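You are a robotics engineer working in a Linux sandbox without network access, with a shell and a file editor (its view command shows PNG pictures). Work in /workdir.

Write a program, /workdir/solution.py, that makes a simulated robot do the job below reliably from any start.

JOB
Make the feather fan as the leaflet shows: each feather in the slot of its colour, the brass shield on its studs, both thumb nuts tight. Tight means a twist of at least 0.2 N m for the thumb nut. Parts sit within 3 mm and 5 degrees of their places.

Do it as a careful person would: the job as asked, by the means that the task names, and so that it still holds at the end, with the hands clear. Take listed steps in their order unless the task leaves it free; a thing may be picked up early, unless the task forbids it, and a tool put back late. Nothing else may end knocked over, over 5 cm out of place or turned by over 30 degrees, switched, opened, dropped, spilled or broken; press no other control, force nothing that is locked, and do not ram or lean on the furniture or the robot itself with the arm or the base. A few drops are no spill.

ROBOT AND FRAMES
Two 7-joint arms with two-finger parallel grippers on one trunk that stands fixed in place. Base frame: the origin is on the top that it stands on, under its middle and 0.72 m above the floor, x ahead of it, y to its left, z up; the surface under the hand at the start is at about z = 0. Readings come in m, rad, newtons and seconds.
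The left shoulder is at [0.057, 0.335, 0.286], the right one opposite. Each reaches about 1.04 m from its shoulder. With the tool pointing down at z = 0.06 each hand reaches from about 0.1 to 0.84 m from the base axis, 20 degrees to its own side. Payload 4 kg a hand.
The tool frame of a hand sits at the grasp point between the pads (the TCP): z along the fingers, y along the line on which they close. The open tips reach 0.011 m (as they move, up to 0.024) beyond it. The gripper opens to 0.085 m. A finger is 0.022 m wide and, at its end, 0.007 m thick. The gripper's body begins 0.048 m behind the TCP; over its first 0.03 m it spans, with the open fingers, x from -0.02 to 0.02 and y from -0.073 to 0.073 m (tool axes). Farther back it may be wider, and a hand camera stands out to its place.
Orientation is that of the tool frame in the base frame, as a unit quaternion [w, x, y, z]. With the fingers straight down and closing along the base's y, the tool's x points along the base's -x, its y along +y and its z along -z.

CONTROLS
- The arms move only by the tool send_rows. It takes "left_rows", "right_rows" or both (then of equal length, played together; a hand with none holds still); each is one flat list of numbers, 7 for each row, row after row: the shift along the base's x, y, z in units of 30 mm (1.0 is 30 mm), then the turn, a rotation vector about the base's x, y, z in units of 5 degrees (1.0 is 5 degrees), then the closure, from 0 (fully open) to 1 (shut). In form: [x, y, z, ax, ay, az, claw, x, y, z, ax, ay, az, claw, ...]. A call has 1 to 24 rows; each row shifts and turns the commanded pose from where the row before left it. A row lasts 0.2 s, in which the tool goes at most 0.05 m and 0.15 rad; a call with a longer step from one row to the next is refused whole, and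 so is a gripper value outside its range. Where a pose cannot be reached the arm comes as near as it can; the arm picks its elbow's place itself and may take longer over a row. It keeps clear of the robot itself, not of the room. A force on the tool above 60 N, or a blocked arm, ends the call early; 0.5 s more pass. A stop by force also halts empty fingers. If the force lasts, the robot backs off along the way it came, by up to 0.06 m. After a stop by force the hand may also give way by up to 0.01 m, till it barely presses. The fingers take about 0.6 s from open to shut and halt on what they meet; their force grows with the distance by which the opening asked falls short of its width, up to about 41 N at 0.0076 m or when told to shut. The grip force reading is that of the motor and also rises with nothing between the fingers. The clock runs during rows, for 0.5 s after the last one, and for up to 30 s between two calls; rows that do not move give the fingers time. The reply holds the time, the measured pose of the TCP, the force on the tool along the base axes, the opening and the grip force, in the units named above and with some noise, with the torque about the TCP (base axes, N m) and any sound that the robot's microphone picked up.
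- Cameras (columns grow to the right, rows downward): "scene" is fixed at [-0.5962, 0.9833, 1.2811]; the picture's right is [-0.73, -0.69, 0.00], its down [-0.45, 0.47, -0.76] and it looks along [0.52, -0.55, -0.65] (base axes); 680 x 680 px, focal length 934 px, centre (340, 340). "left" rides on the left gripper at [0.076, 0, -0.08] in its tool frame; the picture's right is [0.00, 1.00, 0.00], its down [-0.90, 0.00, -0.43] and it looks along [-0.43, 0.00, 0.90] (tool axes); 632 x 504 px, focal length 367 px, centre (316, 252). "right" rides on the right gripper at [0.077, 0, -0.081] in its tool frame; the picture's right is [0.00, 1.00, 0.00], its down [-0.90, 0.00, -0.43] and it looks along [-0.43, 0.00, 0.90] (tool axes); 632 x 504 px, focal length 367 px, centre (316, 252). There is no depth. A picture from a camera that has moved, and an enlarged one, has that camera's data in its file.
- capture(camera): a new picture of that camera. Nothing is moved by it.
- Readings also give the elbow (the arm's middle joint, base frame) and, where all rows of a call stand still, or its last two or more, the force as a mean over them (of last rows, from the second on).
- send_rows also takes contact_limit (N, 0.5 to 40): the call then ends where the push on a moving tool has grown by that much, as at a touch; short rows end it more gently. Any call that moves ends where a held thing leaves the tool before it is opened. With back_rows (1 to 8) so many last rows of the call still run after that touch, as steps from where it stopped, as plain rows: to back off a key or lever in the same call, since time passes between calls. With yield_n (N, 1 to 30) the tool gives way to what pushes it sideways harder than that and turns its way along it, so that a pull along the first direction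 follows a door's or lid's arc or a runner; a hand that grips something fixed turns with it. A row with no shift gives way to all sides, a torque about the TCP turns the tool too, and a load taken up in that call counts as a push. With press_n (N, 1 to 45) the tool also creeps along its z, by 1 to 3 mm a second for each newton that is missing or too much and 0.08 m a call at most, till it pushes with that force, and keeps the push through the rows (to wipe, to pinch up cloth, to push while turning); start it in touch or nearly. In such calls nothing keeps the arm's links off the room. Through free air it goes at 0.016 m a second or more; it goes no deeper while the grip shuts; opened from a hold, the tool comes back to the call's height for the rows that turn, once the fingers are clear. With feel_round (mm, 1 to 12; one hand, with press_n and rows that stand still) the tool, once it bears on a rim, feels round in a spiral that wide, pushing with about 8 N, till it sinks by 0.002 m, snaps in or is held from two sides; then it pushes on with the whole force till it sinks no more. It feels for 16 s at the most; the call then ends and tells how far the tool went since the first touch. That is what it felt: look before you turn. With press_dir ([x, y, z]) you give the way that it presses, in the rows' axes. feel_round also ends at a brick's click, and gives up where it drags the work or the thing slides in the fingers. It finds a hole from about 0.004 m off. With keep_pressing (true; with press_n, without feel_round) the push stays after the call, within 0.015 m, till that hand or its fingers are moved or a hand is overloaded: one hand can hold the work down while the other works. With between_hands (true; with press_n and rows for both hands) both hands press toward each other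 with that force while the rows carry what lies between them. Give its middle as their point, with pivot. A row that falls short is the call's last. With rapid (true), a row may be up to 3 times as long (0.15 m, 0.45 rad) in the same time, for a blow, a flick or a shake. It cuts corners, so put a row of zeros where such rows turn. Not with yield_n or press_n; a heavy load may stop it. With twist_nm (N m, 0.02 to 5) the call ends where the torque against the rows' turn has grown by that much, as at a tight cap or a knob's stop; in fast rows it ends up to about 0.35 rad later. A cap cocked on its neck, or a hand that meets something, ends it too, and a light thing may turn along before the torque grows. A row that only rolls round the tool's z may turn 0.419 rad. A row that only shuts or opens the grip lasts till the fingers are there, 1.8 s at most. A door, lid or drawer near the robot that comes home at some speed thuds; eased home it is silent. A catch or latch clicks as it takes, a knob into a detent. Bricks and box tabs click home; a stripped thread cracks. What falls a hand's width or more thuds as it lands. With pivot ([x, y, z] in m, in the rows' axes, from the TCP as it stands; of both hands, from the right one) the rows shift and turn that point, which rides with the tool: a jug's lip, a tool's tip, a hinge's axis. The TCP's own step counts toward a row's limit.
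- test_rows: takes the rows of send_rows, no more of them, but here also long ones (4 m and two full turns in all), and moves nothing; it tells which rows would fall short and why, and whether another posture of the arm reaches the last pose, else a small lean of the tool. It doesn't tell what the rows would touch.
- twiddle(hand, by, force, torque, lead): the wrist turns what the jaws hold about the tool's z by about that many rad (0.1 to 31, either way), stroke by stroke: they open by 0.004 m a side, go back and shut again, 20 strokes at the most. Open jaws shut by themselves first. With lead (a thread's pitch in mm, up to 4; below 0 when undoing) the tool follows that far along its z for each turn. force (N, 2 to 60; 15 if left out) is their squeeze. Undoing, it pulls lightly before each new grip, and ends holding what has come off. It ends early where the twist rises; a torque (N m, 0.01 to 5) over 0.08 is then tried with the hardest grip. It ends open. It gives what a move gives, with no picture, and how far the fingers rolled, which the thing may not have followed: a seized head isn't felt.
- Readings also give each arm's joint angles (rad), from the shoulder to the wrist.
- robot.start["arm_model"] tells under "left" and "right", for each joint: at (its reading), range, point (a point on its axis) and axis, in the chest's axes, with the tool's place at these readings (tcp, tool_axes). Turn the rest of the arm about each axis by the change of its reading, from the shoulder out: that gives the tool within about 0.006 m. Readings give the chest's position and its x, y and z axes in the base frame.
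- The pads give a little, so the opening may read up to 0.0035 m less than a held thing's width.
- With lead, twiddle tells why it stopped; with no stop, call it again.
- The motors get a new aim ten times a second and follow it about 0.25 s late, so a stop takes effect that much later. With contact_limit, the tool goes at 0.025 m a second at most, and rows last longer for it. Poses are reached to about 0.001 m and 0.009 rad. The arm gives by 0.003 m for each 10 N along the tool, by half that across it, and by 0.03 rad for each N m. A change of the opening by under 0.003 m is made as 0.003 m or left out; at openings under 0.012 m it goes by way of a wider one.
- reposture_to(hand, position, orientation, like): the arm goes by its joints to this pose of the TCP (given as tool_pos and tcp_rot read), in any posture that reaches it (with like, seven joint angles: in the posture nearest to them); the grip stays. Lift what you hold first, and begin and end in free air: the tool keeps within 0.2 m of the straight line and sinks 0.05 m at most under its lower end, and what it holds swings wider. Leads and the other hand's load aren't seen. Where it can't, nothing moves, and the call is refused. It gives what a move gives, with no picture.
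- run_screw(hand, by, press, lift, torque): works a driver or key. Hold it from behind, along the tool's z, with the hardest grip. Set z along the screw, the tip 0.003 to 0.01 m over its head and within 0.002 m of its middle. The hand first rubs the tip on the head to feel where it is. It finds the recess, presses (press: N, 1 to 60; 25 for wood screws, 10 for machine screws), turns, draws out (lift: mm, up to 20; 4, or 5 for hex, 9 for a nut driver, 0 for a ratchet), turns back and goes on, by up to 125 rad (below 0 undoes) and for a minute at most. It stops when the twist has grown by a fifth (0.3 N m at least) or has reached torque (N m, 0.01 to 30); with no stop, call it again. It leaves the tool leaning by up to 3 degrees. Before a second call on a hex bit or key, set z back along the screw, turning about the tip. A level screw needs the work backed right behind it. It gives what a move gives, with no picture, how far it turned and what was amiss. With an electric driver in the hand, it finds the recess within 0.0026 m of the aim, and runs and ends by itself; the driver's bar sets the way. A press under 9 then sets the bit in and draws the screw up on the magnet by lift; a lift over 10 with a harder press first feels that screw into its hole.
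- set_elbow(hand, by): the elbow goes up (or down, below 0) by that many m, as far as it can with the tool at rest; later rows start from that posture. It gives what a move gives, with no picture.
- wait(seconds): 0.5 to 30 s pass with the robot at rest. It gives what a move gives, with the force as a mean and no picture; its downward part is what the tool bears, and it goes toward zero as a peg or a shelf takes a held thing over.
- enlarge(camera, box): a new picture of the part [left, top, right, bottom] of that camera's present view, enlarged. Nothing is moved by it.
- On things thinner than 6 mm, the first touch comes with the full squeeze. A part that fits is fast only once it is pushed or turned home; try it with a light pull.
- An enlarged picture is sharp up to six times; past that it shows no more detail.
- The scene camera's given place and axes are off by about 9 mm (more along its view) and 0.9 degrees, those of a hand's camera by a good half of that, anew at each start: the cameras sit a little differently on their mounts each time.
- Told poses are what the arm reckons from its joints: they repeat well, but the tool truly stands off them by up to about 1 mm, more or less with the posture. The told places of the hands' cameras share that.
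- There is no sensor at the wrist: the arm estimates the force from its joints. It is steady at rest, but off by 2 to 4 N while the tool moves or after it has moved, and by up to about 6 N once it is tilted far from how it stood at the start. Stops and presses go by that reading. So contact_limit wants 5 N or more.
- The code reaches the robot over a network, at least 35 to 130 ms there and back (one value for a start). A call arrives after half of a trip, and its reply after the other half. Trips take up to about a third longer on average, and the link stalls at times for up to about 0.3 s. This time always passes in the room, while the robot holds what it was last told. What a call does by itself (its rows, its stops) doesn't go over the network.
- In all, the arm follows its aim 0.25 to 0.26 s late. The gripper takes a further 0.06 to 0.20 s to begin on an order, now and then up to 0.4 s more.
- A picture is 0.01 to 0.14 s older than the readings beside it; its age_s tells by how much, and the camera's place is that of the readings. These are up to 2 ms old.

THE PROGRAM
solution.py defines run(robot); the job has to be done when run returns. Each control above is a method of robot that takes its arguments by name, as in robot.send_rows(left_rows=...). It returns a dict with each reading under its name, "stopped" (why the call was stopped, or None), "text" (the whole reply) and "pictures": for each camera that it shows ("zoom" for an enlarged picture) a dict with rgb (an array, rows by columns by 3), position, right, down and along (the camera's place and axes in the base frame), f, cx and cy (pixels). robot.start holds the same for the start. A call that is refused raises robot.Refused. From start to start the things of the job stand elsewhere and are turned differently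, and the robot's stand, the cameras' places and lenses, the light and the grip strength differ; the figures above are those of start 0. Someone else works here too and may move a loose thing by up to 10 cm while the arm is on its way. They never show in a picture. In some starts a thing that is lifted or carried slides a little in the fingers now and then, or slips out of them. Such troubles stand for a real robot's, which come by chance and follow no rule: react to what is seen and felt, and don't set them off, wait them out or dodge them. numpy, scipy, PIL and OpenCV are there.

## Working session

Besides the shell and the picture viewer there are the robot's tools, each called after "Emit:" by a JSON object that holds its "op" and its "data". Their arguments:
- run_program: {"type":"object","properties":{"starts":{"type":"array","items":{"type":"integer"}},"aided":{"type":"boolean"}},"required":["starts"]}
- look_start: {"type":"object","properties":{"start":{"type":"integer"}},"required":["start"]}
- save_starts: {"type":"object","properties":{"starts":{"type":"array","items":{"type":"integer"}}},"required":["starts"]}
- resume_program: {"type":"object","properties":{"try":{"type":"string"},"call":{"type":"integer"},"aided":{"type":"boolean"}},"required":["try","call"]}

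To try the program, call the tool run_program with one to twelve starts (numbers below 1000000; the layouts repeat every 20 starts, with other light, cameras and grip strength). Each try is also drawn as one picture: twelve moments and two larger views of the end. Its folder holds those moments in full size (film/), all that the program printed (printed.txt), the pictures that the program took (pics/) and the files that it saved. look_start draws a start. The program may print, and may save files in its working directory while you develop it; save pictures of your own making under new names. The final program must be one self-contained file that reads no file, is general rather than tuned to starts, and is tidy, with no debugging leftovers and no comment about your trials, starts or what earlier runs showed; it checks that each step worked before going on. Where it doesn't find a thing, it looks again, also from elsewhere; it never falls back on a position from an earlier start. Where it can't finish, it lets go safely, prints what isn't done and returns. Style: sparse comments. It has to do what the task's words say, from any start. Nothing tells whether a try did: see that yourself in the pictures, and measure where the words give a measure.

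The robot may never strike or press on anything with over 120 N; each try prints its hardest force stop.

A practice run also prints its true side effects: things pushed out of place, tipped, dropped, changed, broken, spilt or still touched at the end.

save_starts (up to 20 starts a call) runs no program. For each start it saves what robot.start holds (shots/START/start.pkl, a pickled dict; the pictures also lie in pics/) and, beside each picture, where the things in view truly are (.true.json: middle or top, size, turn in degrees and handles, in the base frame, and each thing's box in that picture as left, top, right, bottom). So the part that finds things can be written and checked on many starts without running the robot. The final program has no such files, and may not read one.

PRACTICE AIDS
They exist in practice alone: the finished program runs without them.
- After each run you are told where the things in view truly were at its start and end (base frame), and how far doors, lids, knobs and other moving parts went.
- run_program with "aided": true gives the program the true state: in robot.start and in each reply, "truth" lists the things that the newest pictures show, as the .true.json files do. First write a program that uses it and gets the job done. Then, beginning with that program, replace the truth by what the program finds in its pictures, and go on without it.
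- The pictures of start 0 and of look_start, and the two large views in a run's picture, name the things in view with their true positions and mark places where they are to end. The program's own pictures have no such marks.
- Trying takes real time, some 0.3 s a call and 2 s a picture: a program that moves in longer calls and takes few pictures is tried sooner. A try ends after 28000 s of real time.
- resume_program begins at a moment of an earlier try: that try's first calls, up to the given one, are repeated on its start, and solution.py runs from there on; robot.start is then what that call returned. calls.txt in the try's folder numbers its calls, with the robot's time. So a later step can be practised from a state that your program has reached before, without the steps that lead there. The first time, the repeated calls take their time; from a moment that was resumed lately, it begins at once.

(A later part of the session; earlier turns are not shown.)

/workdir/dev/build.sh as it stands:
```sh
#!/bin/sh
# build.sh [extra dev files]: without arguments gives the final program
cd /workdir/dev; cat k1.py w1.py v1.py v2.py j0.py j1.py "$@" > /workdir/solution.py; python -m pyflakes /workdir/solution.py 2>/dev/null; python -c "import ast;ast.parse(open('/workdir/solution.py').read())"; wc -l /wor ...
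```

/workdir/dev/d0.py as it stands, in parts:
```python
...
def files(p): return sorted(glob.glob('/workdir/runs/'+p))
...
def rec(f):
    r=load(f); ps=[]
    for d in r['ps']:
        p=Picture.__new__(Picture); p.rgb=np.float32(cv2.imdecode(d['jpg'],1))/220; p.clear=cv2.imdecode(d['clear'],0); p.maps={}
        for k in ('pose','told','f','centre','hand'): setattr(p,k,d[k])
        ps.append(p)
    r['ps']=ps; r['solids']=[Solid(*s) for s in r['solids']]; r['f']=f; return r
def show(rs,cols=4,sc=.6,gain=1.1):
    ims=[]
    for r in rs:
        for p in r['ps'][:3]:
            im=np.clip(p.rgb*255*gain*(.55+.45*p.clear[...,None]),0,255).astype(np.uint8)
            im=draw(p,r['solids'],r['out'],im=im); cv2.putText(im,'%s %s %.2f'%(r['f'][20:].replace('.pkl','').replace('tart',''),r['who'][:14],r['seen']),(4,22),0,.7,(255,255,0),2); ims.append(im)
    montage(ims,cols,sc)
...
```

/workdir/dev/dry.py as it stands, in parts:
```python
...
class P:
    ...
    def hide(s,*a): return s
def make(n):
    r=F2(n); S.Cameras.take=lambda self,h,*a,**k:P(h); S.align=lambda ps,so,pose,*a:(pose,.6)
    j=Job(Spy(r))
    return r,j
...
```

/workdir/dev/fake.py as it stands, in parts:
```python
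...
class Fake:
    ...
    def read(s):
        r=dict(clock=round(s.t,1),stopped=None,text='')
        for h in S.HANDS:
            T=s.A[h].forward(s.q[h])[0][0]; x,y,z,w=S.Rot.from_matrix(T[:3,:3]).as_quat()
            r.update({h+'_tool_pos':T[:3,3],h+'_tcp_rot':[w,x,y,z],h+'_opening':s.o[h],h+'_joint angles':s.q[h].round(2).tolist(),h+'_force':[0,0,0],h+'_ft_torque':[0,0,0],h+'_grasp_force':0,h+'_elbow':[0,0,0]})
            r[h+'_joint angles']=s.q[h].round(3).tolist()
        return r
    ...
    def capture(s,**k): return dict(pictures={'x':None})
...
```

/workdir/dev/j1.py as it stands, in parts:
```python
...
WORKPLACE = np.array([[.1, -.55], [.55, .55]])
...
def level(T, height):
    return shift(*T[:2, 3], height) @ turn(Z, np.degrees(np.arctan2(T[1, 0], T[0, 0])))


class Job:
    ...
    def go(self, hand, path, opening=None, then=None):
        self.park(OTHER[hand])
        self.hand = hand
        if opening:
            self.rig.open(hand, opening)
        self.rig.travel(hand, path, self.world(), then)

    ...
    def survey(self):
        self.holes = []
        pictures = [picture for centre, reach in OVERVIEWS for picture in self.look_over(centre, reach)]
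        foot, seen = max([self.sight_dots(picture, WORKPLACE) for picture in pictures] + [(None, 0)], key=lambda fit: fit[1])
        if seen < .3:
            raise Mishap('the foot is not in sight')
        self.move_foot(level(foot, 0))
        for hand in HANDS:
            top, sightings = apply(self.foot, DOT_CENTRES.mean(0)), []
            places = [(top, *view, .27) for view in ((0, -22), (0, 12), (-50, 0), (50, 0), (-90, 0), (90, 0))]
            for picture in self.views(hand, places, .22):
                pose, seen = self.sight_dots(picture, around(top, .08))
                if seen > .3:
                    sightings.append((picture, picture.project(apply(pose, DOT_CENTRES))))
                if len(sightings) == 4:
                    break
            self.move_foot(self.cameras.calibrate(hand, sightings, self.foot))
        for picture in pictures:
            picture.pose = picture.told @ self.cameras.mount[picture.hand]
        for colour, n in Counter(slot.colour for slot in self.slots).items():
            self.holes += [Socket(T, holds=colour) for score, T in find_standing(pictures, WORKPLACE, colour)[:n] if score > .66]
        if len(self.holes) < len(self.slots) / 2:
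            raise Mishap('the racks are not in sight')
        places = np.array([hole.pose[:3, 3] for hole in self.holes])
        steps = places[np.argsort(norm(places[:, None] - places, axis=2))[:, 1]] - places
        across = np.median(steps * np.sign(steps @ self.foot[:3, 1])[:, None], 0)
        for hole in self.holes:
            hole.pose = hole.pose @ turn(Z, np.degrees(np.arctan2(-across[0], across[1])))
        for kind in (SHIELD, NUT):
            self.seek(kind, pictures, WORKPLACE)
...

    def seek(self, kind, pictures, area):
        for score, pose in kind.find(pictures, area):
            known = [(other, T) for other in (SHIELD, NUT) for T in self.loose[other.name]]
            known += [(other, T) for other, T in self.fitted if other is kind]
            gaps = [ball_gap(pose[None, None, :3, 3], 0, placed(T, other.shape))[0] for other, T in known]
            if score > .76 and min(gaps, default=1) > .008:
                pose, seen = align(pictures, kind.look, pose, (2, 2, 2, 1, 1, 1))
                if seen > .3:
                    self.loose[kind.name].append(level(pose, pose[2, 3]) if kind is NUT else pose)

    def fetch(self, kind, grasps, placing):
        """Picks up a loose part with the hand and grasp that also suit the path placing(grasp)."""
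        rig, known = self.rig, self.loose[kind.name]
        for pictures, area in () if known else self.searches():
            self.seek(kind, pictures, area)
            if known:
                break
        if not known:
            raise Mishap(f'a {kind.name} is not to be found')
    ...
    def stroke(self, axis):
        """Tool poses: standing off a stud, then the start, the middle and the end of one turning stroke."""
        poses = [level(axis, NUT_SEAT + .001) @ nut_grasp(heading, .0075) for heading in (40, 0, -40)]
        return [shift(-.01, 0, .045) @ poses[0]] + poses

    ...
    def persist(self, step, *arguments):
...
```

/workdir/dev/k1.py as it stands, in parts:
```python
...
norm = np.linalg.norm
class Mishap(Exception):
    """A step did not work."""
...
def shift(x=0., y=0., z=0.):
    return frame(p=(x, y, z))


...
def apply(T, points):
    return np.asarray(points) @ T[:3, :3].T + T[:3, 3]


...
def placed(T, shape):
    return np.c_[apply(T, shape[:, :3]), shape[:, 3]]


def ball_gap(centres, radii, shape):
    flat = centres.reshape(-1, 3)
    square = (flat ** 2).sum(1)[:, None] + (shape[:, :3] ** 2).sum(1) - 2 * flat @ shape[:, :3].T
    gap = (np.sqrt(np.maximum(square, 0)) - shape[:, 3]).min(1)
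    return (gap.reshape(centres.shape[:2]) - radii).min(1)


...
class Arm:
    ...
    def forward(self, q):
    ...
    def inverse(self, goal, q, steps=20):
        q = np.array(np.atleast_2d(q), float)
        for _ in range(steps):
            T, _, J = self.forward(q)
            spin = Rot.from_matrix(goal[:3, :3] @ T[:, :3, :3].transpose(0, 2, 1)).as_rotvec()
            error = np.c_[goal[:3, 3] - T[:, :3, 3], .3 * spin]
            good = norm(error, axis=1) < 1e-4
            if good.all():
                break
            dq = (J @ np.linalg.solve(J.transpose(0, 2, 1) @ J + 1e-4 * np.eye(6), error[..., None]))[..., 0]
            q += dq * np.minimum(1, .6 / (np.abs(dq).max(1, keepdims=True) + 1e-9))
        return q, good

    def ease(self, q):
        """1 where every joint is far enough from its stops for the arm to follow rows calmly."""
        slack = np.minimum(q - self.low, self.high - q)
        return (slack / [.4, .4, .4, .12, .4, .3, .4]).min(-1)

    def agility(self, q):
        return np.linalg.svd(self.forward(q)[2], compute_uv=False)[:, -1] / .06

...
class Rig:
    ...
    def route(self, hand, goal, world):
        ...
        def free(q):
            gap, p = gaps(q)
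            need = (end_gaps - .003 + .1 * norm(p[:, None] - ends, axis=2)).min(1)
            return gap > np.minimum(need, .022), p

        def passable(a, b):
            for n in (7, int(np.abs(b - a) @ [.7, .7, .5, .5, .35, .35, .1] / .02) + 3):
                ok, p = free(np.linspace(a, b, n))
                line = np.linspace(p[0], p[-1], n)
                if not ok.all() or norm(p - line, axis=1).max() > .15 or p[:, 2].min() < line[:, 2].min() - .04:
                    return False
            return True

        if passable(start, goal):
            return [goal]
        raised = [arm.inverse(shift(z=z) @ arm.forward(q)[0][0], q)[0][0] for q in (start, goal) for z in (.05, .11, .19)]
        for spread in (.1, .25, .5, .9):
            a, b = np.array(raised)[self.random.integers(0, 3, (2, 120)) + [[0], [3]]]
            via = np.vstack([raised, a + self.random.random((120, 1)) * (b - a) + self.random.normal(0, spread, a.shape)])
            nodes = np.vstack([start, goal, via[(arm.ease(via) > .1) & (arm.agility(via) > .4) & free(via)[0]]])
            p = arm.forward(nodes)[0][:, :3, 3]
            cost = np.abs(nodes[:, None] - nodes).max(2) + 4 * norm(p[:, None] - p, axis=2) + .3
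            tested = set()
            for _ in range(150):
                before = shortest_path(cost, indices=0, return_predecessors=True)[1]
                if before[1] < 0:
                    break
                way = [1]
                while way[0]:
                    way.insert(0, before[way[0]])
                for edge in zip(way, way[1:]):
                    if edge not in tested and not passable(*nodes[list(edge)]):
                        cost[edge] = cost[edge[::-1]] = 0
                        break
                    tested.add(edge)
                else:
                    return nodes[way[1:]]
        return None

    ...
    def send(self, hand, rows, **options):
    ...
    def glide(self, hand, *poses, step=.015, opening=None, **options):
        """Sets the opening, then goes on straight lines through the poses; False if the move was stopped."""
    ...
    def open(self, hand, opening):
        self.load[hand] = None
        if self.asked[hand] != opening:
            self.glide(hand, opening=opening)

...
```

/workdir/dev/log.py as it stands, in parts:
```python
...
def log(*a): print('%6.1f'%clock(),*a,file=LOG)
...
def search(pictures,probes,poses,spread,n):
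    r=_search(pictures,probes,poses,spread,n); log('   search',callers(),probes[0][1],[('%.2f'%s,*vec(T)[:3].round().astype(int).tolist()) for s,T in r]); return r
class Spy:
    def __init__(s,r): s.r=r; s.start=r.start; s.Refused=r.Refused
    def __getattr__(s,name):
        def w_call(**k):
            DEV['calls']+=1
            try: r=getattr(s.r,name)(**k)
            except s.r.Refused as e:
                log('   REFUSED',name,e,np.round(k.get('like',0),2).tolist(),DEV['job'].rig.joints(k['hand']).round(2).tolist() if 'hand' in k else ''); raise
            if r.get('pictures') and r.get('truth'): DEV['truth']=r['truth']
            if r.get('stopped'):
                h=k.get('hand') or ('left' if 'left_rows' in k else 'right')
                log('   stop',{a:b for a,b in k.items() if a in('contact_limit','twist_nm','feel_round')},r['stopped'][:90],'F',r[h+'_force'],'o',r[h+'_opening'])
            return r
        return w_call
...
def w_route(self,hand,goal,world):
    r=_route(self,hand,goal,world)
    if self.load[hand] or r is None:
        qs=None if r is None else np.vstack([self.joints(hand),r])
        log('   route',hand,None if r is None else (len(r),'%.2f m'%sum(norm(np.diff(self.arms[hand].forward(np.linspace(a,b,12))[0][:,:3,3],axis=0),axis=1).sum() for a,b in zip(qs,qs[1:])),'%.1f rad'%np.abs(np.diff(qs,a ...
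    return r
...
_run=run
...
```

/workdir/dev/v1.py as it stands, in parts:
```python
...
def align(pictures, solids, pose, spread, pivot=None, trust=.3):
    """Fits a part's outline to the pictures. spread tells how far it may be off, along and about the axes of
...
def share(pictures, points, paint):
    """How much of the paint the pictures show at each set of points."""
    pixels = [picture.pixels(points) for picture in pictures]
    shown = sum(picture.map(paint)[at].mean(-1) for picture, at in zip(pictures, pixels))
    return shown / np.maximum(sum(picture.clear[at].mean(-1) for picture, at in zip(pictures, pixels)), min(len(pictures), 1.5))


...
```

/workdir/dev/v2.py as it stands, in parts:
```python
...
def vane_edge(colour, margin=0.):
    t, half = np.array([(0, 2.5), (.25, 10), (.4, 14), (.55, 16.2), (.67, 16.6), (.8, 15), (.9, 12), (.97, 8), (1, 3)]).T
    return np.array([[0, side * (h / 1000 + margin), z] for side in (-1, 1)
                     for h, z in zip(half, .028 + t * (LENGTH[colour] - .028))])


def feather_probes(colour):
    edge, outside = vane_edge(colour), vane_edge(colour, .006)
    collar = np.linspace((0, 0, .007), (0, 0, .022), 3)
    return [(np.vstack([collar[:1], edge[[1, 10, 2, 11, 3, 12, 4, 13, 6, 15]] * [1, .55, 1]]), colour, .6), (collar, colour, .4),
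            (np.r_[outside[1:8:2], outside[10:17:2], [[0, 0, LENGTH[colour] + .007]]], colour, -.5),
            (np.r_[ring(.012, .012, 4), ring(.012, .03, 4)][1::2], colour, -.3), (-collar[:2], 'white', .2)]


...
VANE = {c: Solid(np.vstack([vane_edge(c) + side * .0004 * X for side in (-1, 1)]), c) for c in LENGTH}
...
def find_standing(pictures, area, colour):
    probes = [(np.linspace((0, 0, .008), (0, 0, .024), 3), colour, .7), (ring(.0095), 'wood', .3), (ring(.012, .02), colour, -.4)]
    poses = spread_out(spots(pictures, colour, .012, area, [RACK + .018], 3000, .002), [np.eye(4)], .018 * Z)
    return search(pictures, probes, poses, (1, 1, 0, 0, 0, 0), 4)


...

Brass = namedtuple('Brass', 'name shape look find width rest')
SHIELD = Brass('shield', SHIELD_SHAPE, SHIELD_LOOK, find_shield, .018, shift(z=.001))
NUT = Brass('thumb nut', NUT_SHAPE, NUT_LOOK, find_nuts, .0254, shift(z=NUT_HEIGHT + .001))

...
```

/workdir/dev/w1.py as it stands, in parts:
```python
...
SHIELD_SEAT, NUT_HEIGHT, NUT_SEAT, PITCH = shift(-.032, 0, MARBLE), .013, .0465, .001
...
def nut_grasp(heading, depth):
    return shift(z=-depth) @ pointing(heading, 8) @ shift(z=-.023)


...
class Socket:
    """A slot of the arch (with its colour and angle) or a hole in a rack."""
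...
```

```bash
cd /workdir/dev; cat > c13.py <<'E'
exec(open('d0.py').read())
rs=[]
for run in ('018_start4','018_start8'):
    for g in files(run+'/a*.pkl'):
        r=rec(g)
        if r['who'].startswith('sight_collar') and len(rs)<40:
            c=r['solids'][0].paint; rs.append(r)
            pts=lambda T:apply(T,np.linspace((0,0,.006),(0,0,.022),5))[None]
            print(c,round(r['seen'],2),'%.2f'%share(r['ps'],pts(r['out']),c)[0],[('%.2f %.2f'%(a[1],share(r['ps'],pts(a[0]),c)[0])) for a in [align(r['ps'],r['solids'],shift(*d)@r['pose'],r['spread']) for d in ((.025,0),(-.025,0),(0,.025),(0,-.025))]])
show(rs[:4]+rs[8:12],4,.6)
E
python c13.py
```

```text
red 0.46 0.99 ['0.04 0.00', '0.02 0.00', '0.04 0.00', '0.13 0.69']
red 0.5 1.00 ['0.04 0.00', '0.03 0.00', '0.05 0.10', '0.11 0.00']
green 0.26 0.96 ['0.05 0.00', '0.16 0.00', '0.05 0.00', '0.04 0.00']
green 0.29 0.98 ['0.05 0.00', '0.15 0.00', '0.05 0.00', '0.04 0.00']
green 0.27 0.98 ['0.05 0.00', '0.16 0.00', '0.06 0.00', '0.04 0.00']
green 0.27 0.98 ['0.05 0.00', '0.17 0.00', '0.05 0.00', '0.04 0.00']
green 0.28 0.96 ['0.06 0.00', '0.16 0.00', '0.04 0.00', '0.04 0.00']
green 0.27 0.94 ['0.05 0.00', '0.16 0.00', '0.05 0.00', '0.04 0.00']
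red 0.48 1.00 ['0.05 0.00', '0.04 0.00', '0.08 0.19', '0.10 0.00']
red 0.53 1.00 ['0.03 0.00', '0.03 0.00', '0.05 0.18', '0.12 0.00']
green 0.25 0.96 ['0.05 0.00', '0.18 0.00', '0.04 0.00', '0.04 0.00']
green 0.28 0.98 ['0.06 0.00', '0.17 0.00', '0.04 0.00', '0.04 0.00']
green 0.27 0.94 ['0.06 0.00', '0.18 0.00', '0.04 0.00', '0.04 0.00']
green 0.27 0.95 ['0.06 0.00', '0.17 0.00', '0.04 0.00', '0.04 0.00']
green 0.27 0.95 ['0.06 0.00', '0.17 0.00', '0.04 0.00', '0.04 0.00']
green 0.28 0.97 ['0.05 0.00', '0.16 0.00', '0.04 0.00', '0.04 0.00']
```

```bash
cd /workdir/dev; ./build.sh log.py; python dry.py 1 | tail -3; grep -E "##|route|MISHAP" /tmp/f/log.txt | cut -c1-120 | paste - - | cut -c1-200
```

```text
1494 /workdir/solution.py
279.69769876680937 18.907291889190674
579.7877160679523 70.24640917778015
793.8985216928203 87.05382037162781
 126.5 ## red [300.0, 389.0] -> -40 left (-75, 42) call 29 real 10	 147.0    route left (2, '0.57 m', '1.3 rad')
 162.4 ## green [380.0, 357.0] -> -24 left (-165, 30) call 46 real 14	 176.1    route left (2, '0.37 m', '1.0 rad')
 190.5 ## brown [380.0, 295.0] -> -8 left (-165, 30) call 61 real 16	 200.8    route left (1, '0.25 m', '0.5 rad')
 213.4 ## brown [300.0, 265.0] -> 8 left (-165, 30) call 74 real 16	 222.6    route left (1, '0.17 m', '0.3 rad')
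 234.5 ## green [380.0, 419.0] -> 24 left (-105, 42) call 87 real 17	 244.9    route left (1, '0.27 m', '0.4 rad')
 257.2 ## red [300.0, 327.0] -> 40 left (-165, 30) call 101 real 18	 267.6    route left (1, '0.14 m', '0.4 rad')
 279.7 ## yellow [380.0, -265.0] -> [380.0, 419.0] left (-105, 42) call 115 real 32	 292.8    route left (2, '0.73 m', '1.5 rad')
 308.6 ## yellow [380.0, 419.0] -> 32 right (45, 35) call 130 real 34	 328.6    route right (2, '0.25 m', '0.8 rad')
 342.3 ## blue [300.0, -235.0] -> [380.0, 357.0] left (-165, 30) call 148 real 37	 370.3    route left (2, '0.63 m', '1.0 rad')
 384.9 ## blue [380.0, 357.0] -> 16 right (15, 25) call 167 real 42	 403.6    route right (2, '0.27 m', '0.7 rad')
 417.2 ## yellow [300.0, -297.0] -> -32 left (-45, 35) call 184 real 47	 440.9    route left (1, '0.29 m', '0.6 rad')
 453.5 ## white [380.0, -327.0] -> [380.0, -265.0] right (165, 30) call 200 real 54	 471.5    route right (1, '0.06 m', '0.1 rad')
 482.8 ## white [380.0, -265.0] -> 0 left (15, 25) call 215 real 54	 500.7    route left (2, '0.38 m', '1.3 rad')
 516.1 ## blue [300.0, -359.0] -> [300.0, 265.0] left (-105, 42) call 232 real 62	 531.7    route left (2, '0.84 m', '1.3 rad')
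 547.1 ## blue [300.0, 265.0] -> -16 right (15, 35) call 246 real 65	 565.2    route right (2, '0.25 m', '1.1 rad')
 607.1    route left (2, '0.36 m', '1.1 rad')	 650.9    route right (2, '0.22 m', '0.7 rad')
 723.2    route right (2, '0.17 m', '0.5 rad')	
```

```bash
cd /workdir/dev; python - <<'E'
s=open('k1.py').read()
s=s.replace("""            spin = Rot.from_matrix(goal[:3, :3] @ T[:, :3, :3].transpose(0, 2, 1)).as_rotvec()
            error = np.c_[goal[:3, 3] - T[:, :3, 3], .3 * spin]
""","""            spin = Rot.from_matrix(goal[..., :3, :3] @ T[:, :3, :3].transpose(0, 2, 1)).as_rotvec()
            error = np.c_[goal[..., :3, 3] - T[:, :3, 3], .3 * spin]
""")
old=s[s.index("        def passable(a, b):"):s.index("            p = arm.forward(nodes)[0][:, :3, 3]")]
new='''        def passable(a, b, stray):
            for n in (7, int(np.abs(b - a) @ [.7, .7, .5, .5, .35, .35, .1] / .02) + 3):
                ok, p = free(np.linspace(a, b, n))
                line = np.linspace(p[0], p[-1], n)
                if not ok.all() or norm(p - line, axis=1).max() > stray or p[:, 2].min() < line[:, 2].min() - .04:
                    return False
            return True

        if passable(start, goal, .05 if load else .15):
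            return [goal]
        for spread, stray in ((.1, .04), (.25, .05), (.5, .08), (.9, .15)):
            t = np.clip(self.random.uniform(-.1, 1.1, (200, 1)), 0, 1)
            via = start + t * (goal - start) + self.random.normal(0, spread, (200, 7)) * self.random.random((200, 1))
            T = arm.forward(via)[0]
            T[:, :3, 3] = ends[0] + t * (ends[1] - ends[0]) + self.random.normal(0, stray / 2, (200, 3))
            T[:, 2, 3] += self.random.uniform(0, .2, 200)
            via = arm.inverse(T, via, 5)[0]
            nodes = np.vstack([start, goal, via[(arm.ease(via) > .1) & (arm.agility(via) > .4) & free(via)[0]]])
'''
s=s.replace(old,new)
s=s.replace("not passable(*nodes[list(edge)]):","not passable(*nodes[list(edge)], stray if load else .15):")
open('k1.py','w').write(s)
s=open('log.py').read()
old=s[s.index("        log('   route'"):s.index("    return r\nRig.route")]
new='''        if r is None: log('   route',hand,None); return r
        P=np.vstack([self.arms[hand].forward(np.linspace(a,b,12))[0][:,:3,3] for a,b in zip(qs,qs[1:])])
        log('   route',hand,len(r),'%.2f m'%norm(np.diff(P,axis=0),axis=1).sum(),'%.1f rad'%np.abs(np.diff(qs,axis=0)).max(1).sum(),'x %.2f-%.2f z<%.2f'%(P[:,0].min(),P[:,0].max(),P[:,2].max()),'q6 %.1f %.1f'%(qs[0,5],qs[-1,5]))
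'''
s=s.replace(old,new)
open('log.py','w').write(s)
E
./build.sh log.py; for n in 1 5; do python dry.py $n | tail -3; grep -E "##|route|MISHAP" /tmp/f/log.txt | cut -c1-120 | paste - - | cut -c1-200; done
```

```text
1499 /workdir/solution.py
279.61425132276094 30.236354112625122
575.0484698658732 113.95342826843262
786.911678843101 132.84650707244873
 125.1 ## red [300.0, 389.0] -> -40 left (-75, 42) call 29 real 10	 145.6    route left 3 0.51 m 1.6 rad x 0.29-0.36 z<0.23 q6 1.0 1.0
 162.4 ## green [380.0, 357.0] -> -24 left (-165, 30) call 47 real 21	 176.2    route left 2 0.36 m 0.9 rad x 0.40-0.44 z<0.18 q6 1.4 1.8
 190.3 ## brown [380.0, 295.0] -> -8 left (-165, 30) call 62 real 24	 200.7    route left 1 0.25 m 0.5 rad x 0.40-0.43 z<0.20 q6 1.4 1.6
 213.2 ## brown [300.0, 265.0] -> 8 left (-165, 30) call 75 real 24	 222.5    route left 1 0.17 m 0.3 rad x 0.34-0.40 z<0.19 q6 1.3 1.4
 234.3 ## green [380.0, 419.0] -> 24 left (-105, 42) call 88 real 25	 244.9    route left 1 0.27 m 0.4 rad x 0.37-0.40 z<0.15 q6 1.5 1.3
 257.1 ## red [300.0, 327.0] -> 40 left (-165, 30) call 102 real 29	 267.5    route left 1 0.14 m 0.4 rad x 0.34-0.40 z<0.15 q6 1.3 1.4
 279.6 ## yellow [380.0, -265.0] -> [380.0, 419.0] left (-105, 42) call 116 real 44	 292.7    route left 3 0.73 m 1.2 rad x 0.39-0.45 z<0.23 q6 0.7 1.6
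 308.3 ## yellow [380.0, 419.0] -> 32 right (45, 35) call 132 real 48	 327.1    route right 2 0.24 m 0.5 rad x 0.29-0.35 z<0.18 q6 -0.7 -1.2
 340.1 ## blue [300.0, -235.0] -> [380.0, 357.0] left (-165, 30) call 149 real 58	 364.8    route left 2 0.69 m 1.1 rad x 0.34-0.45 z<0.30 q6 1.5 1.4
 379.6 ## blue [380.0, 357.0] -> 16 right (15, 25) call 167 real 68	 398.3    route right 2 0.28 m 0.7 rad x 0.29-0.34 z<0.26 q6 1.1 1.2
 411.8 ## yellow [300.0, -297.0] -> -32 left (-45, 35) call 184 real 73	 435.4    route left 1 0.29 m 0.6 rad x 0.27-0.30 z<0.18 q6 0.9 1.1
 448.1 ## white [380.0, -327.0] -> [380.0, -265.0] right (165, 30) call 200 real 75	 466.1    route right 1 0.06 m 0.1 rad x 0.42-0.42 z<0.15 q6 1.4 1.4
 477.3 ## white [380.0, -265.0] -> 0 left (15, 25) call 215 real 76	 495.2    route left 2 0.39 m 1.3 rad x 0.29-0.34 z<0.25 q6 1.4 0.9
 510.5 ## blue [300.0, -359.0] -> [300.0, 265.0] left (-105, 42) call 231 real 88	 526.2    route left 3 0.80 m 1.6 rad x 0.31-0.47 z<0.27 q6 0.6 1.3
 542.9 ## blue [300.0, 265.0] -> -16 right (15, 35) call 246 real 110	 560.6    route right 2 0.24 m 1.0 rad x 0.25-0.28 z<0.18 q6 1.0 0.8
 601.7    route left 2 0.35 m 0.9 rad x 0.22-0.28 z<0.19 q6 1.2 0.8	 644.1    route right 2 0.21 m 0.7 rad x 0.23-0.26 z<0.13 q6 1.0 0.5
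 716.3    route right 2 0.14 m 0.5 rad x 0.22-0.26 z<0.13 q6 1.0 0.7	
281.06036499282834 29.290494441986084
578.1254962371478 110.52910232543945
789.9946593486245 130.69410753250122
 126.5 ## red [300.0, 389.0] -> -40 left (-75, 42) call 29 real 10	 147.1    route left 3 0.51 m 1.6 rad x 0.29-0.36 z<0.23 q6 1.0 1.0
 163.9 ## green [380.0, 357.0] -> -24 left (-165, 30) call 47 real 21	 177.7    route left 2 0.36 m 0.9 rad x 0.40-0.43 z<0.19 q6 1.4 1.8
 191.8 ## brown [380.0, 295.0] -> -8 left (-165, 30) call 62 real 23	 202.1    route left 1 0.25 m 0.5 rad x 0.40-0.43 z<0.20 q6 1.4 1.6
 214.6 ## brown [300.0, 265.0] -> 8 left (-165, 30) call 75 real 24	 223.9    route left 1 0.17 m 0.3 rad x 0.34-0.40 z<0.19 q6 1.3 1.4
 235.8 ## green [380.0, 419.0] -> 24 left (-105, 42) call 88 real 24	 246.3    route left 1 0.27 m 0.4 rad x 0.37-0.40 z<0.15 q6 1.5 1.3
 258.6 ## red [300.0, 327.0] -> 40 left (-165, 30) call 102 real 28	 269.0    route left 1 0.14 m 0.4 rad x 0.34-0.40 z<0.15 q6 1.3 1.4
 281.1 ## yellow [380.0, -265.0] -> [380.0, 419.0] left (-105, 42) call 116 real 43	 294.2    route left 3 0.73 m 1.2 rad x 0.39-0.45 z<0.23 q6 0.7 1.6
 309.8 ## yellow [380.0, 419.0] -> 32 right (45, 35) call 132 real 46	 328.6    route right 2 0.25 m 0.5 rad x 0.29-0.35 z<0.20 q6 -0.7 -1.2
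 341.5 ## blue [300.0, -235.0] -> [380.0, 357.0] left (-165, 30) call 149 real 56	 367.0    route left 2 0.65 m 1.2 rad x 0.34-0.45 z<0.25 q6 1.5 1.4
 382.1 ## blue [380.0, 357.0] -> 16 right (15, 25) call 167 real 64	 400.7    route right 2 0.29 m 0.8 rad x 0.29-0.34 z<0.26 q6 1.1 1.2
 414.5 ## yellow [300.0, -297.0] -> -32 left (-45, 35) call 183 real 68	 438.2    route left 1 0.29 m 0.6 rad x 0.27-0.30 z<0.18 q6 0.9 1.1
 450.8 ## white [380.0, -327.0] -> [380.0, -265.0] right (165, 30) call 199 real 70	 468.8    route right 1 0.06 m 0.1 rad x 0.42-0.42 z<0.15 q6 1.4 1.4
 480.1 ## white [380.0, -265.0] -> 0 left (15, 25) call 214 real 71	 497.5    route left 2 0.39 m 1.3 rad x 0.26-0.34 z<0.23 q6 1.4 0.9
 512.8 ## blue [300.0, -359.0] -> [300.0, 265.0] left (-105, 42) call 231 real 78	 528.5    route left 3 0.77 m 1.6 rad x 0.31-0.45 z<0.24 q6 0.6 1.3
 545.2 ## blue [300.0, 265.0] -> -16 right (15, 35) call 246 real 97	 563.7    route right 2 0.24 m 1.0 rad x 0.25-0.28 z<0.18 q6 0.9 0.8
 604.7    route left 2 0.35 m 0.9 rad x 0.22-0.28 z<0.19 q6 1.2 0.8	 647.2    route right 2 0.21 m 0.7 rad x 0.23-0.26 z<0.13 q6 1.0 0.5
 719.3    route right 2 0.14 m 0.5 rad x 0.22-0.26 z<0.13 q6 1.0 0.7	
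```

```bash
cd /workdir/dev; python - <<'E'
s=open('j1.py').read()
s=s.replace("""        self.holes = []
        pictures = [picture""","""        self.holes, self.loose = [], {SHIELD.name: [], NUT.name: []}
        pictures = [picture""")
s=s.replace("""            self.holes += [Socket(T, holds=colour) for score, T in find_standing(pictures, WORKPLACE, colour)[:n] if score > .66]
""","""            found = [T for score, T in find_standing(pictures, WORKPLACE, colour)[:n] if score > .65]
            self.holes += [Socket(T, holds=colour) for T in found]
            for picture, T in product(pictures, found):
                picture.hide([VANE[colour]], T)
""")
s=s.replace("""        if seen < .3:
            raise Mishap(f'the {colour} feather is not where it should be')
""","""        if seen < .12 or share([picture], apply(pose, COLLAR_AXIS), colour) < .4:
            raise Mishap(f'the {colour} feather is not where it should be')
""")
old=s[s.index("    def seek("):s.index("    def fetch(")]
new='''    def seek(self, kind, pictures, area):
        for score, pose in kind.find(pictures, area):
            known = [(other, T) for other in (SHIELD, NUT) for T in self.loose[other.name]]
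            known += [(other, T) for other, T in self.fitted if other is kind]
            gaps = [ball_gap(pose[None, None, :3, 3], 0, placed(T, other.shape))[0] for other, T in known]
            if score > .7 and min(gaps, default=1) > .008 and sum(other is kind for other, _ in known) < kind.number:
                pose, seen = align(pictures, kind.look, pose, (2, 2, 2, 1, 1, 1))
                if seen > .3:
                    self.loose[kind.name].append(level(pose, pose[2, 3]) if pose[2, 2] > .995 else pose)

'''
s=s.replace(old,new)
open('j1.py','w').write(s)
s=open('v2.py').read()
s=s.replace("""'name shape look find width rest')""","""'name number shape look find width rest')""").replace("Brass('shield', ","Brass('shield', 1, ").replace("Brass('thumb nut', ","Brass('thumb nut', 2, ")
s=s.replace("""def feather_probes(colour):
    edge, outside = vane_edge(colour), vane_edge(colour, .006)
    collar = np.linspace((0, 0, .007), (0, 0, .022), 3)
""","""COLLAR_AXIS = np.linspace((0, 0, .007), (0, 0, .022), 3)


def feather_probes(colour):
    edge, outside, collar = vane_edge(colour), vane_edge(colour, .006), COLLAR_AXIS
""")
open('v2.py','w').write(s)
s=open('log.py').read()
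s=s.replace("class Spy:","""_share=share
def share(pictures,points,paint):
    r=_share(pictures,points,paint)
    if np.ndim(r)==0: log('   share %.2f'%r,paint)
    return r
class Spy:""")
open('log.py','w').write(s)
s=open('dry.py').read()
s=s.replace("S.align=lambda","S.share=lambda *a:1; S.align=lambda")
open('dry.py','w').write(s)
E
cat > e19.py <<'E'
START=int(os.getcwd().split('_start')[-1]) if '_start' in os.getcwd() else 0
def measure(job):
    rig,(hand,axis)=job.rig,job.stud; off,*stroke=path=job.stroke(axis)
    job.go(hand,path,.034); rig.glide(hand,shift(z=.015)@stroke[0],stroke[0],step=.01)
    at=lambda h:level(axis,NUT_SEAT+.001)@nut_grasp(h,.0075)
    def rd(tag):
        rig.send(hand,[np.zeros(6)]*4); y=[t.get('yaw') for t in (rig.robot.capture(camera=hand).get('truth') or []) if 'nut' in t['name'] and norm(t['centre'][:2]-axis[:2,3])<.03]
        log('   M',tag,'tz %.3f'%rig.state[hand+'_ft_torque'][2],'F',rig.state[hand+'_force'],'g',rig.state[hand+'_grasp_force'],'head %.2f'%np.degrees(np.arctan2(*rig.pose(hand)[1::-1,1])),y)
    for o in (.034,0):
        rig.glide(hand,at(40),opening=.034); rig.glide(hand,at(30)); rig.glide(hand,opening=o); rd('o%.3f 30'%o)
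        for h in (28,25,20,10): rig.glide(hand,at(h)); rd('o%.3f %d'%(o,h))
    rig.glide(hand,stroke[0],opening=.034); rig.glide(hand,shift(z=.015)@stroke[0],off,step=.01)
def experiment(robot):
    if START<26: return _run(robot)
    job=Job(robot); ok=job.persist(job.survey) and job.persist(job.fit_shield)
    for n in (0,1):
        ok=ok and job.persist(job.start_nut,n) and job.persist(job.tighten)
        if ok: measure(job)
    job.persist(job.withdraw); print('ok',ok)
E
./build.sh log.py e19.py; python dry.py 1 | tail -1
```

```text
1528 /workdir/solution.py
786.911678843101 115.40546011924744
```

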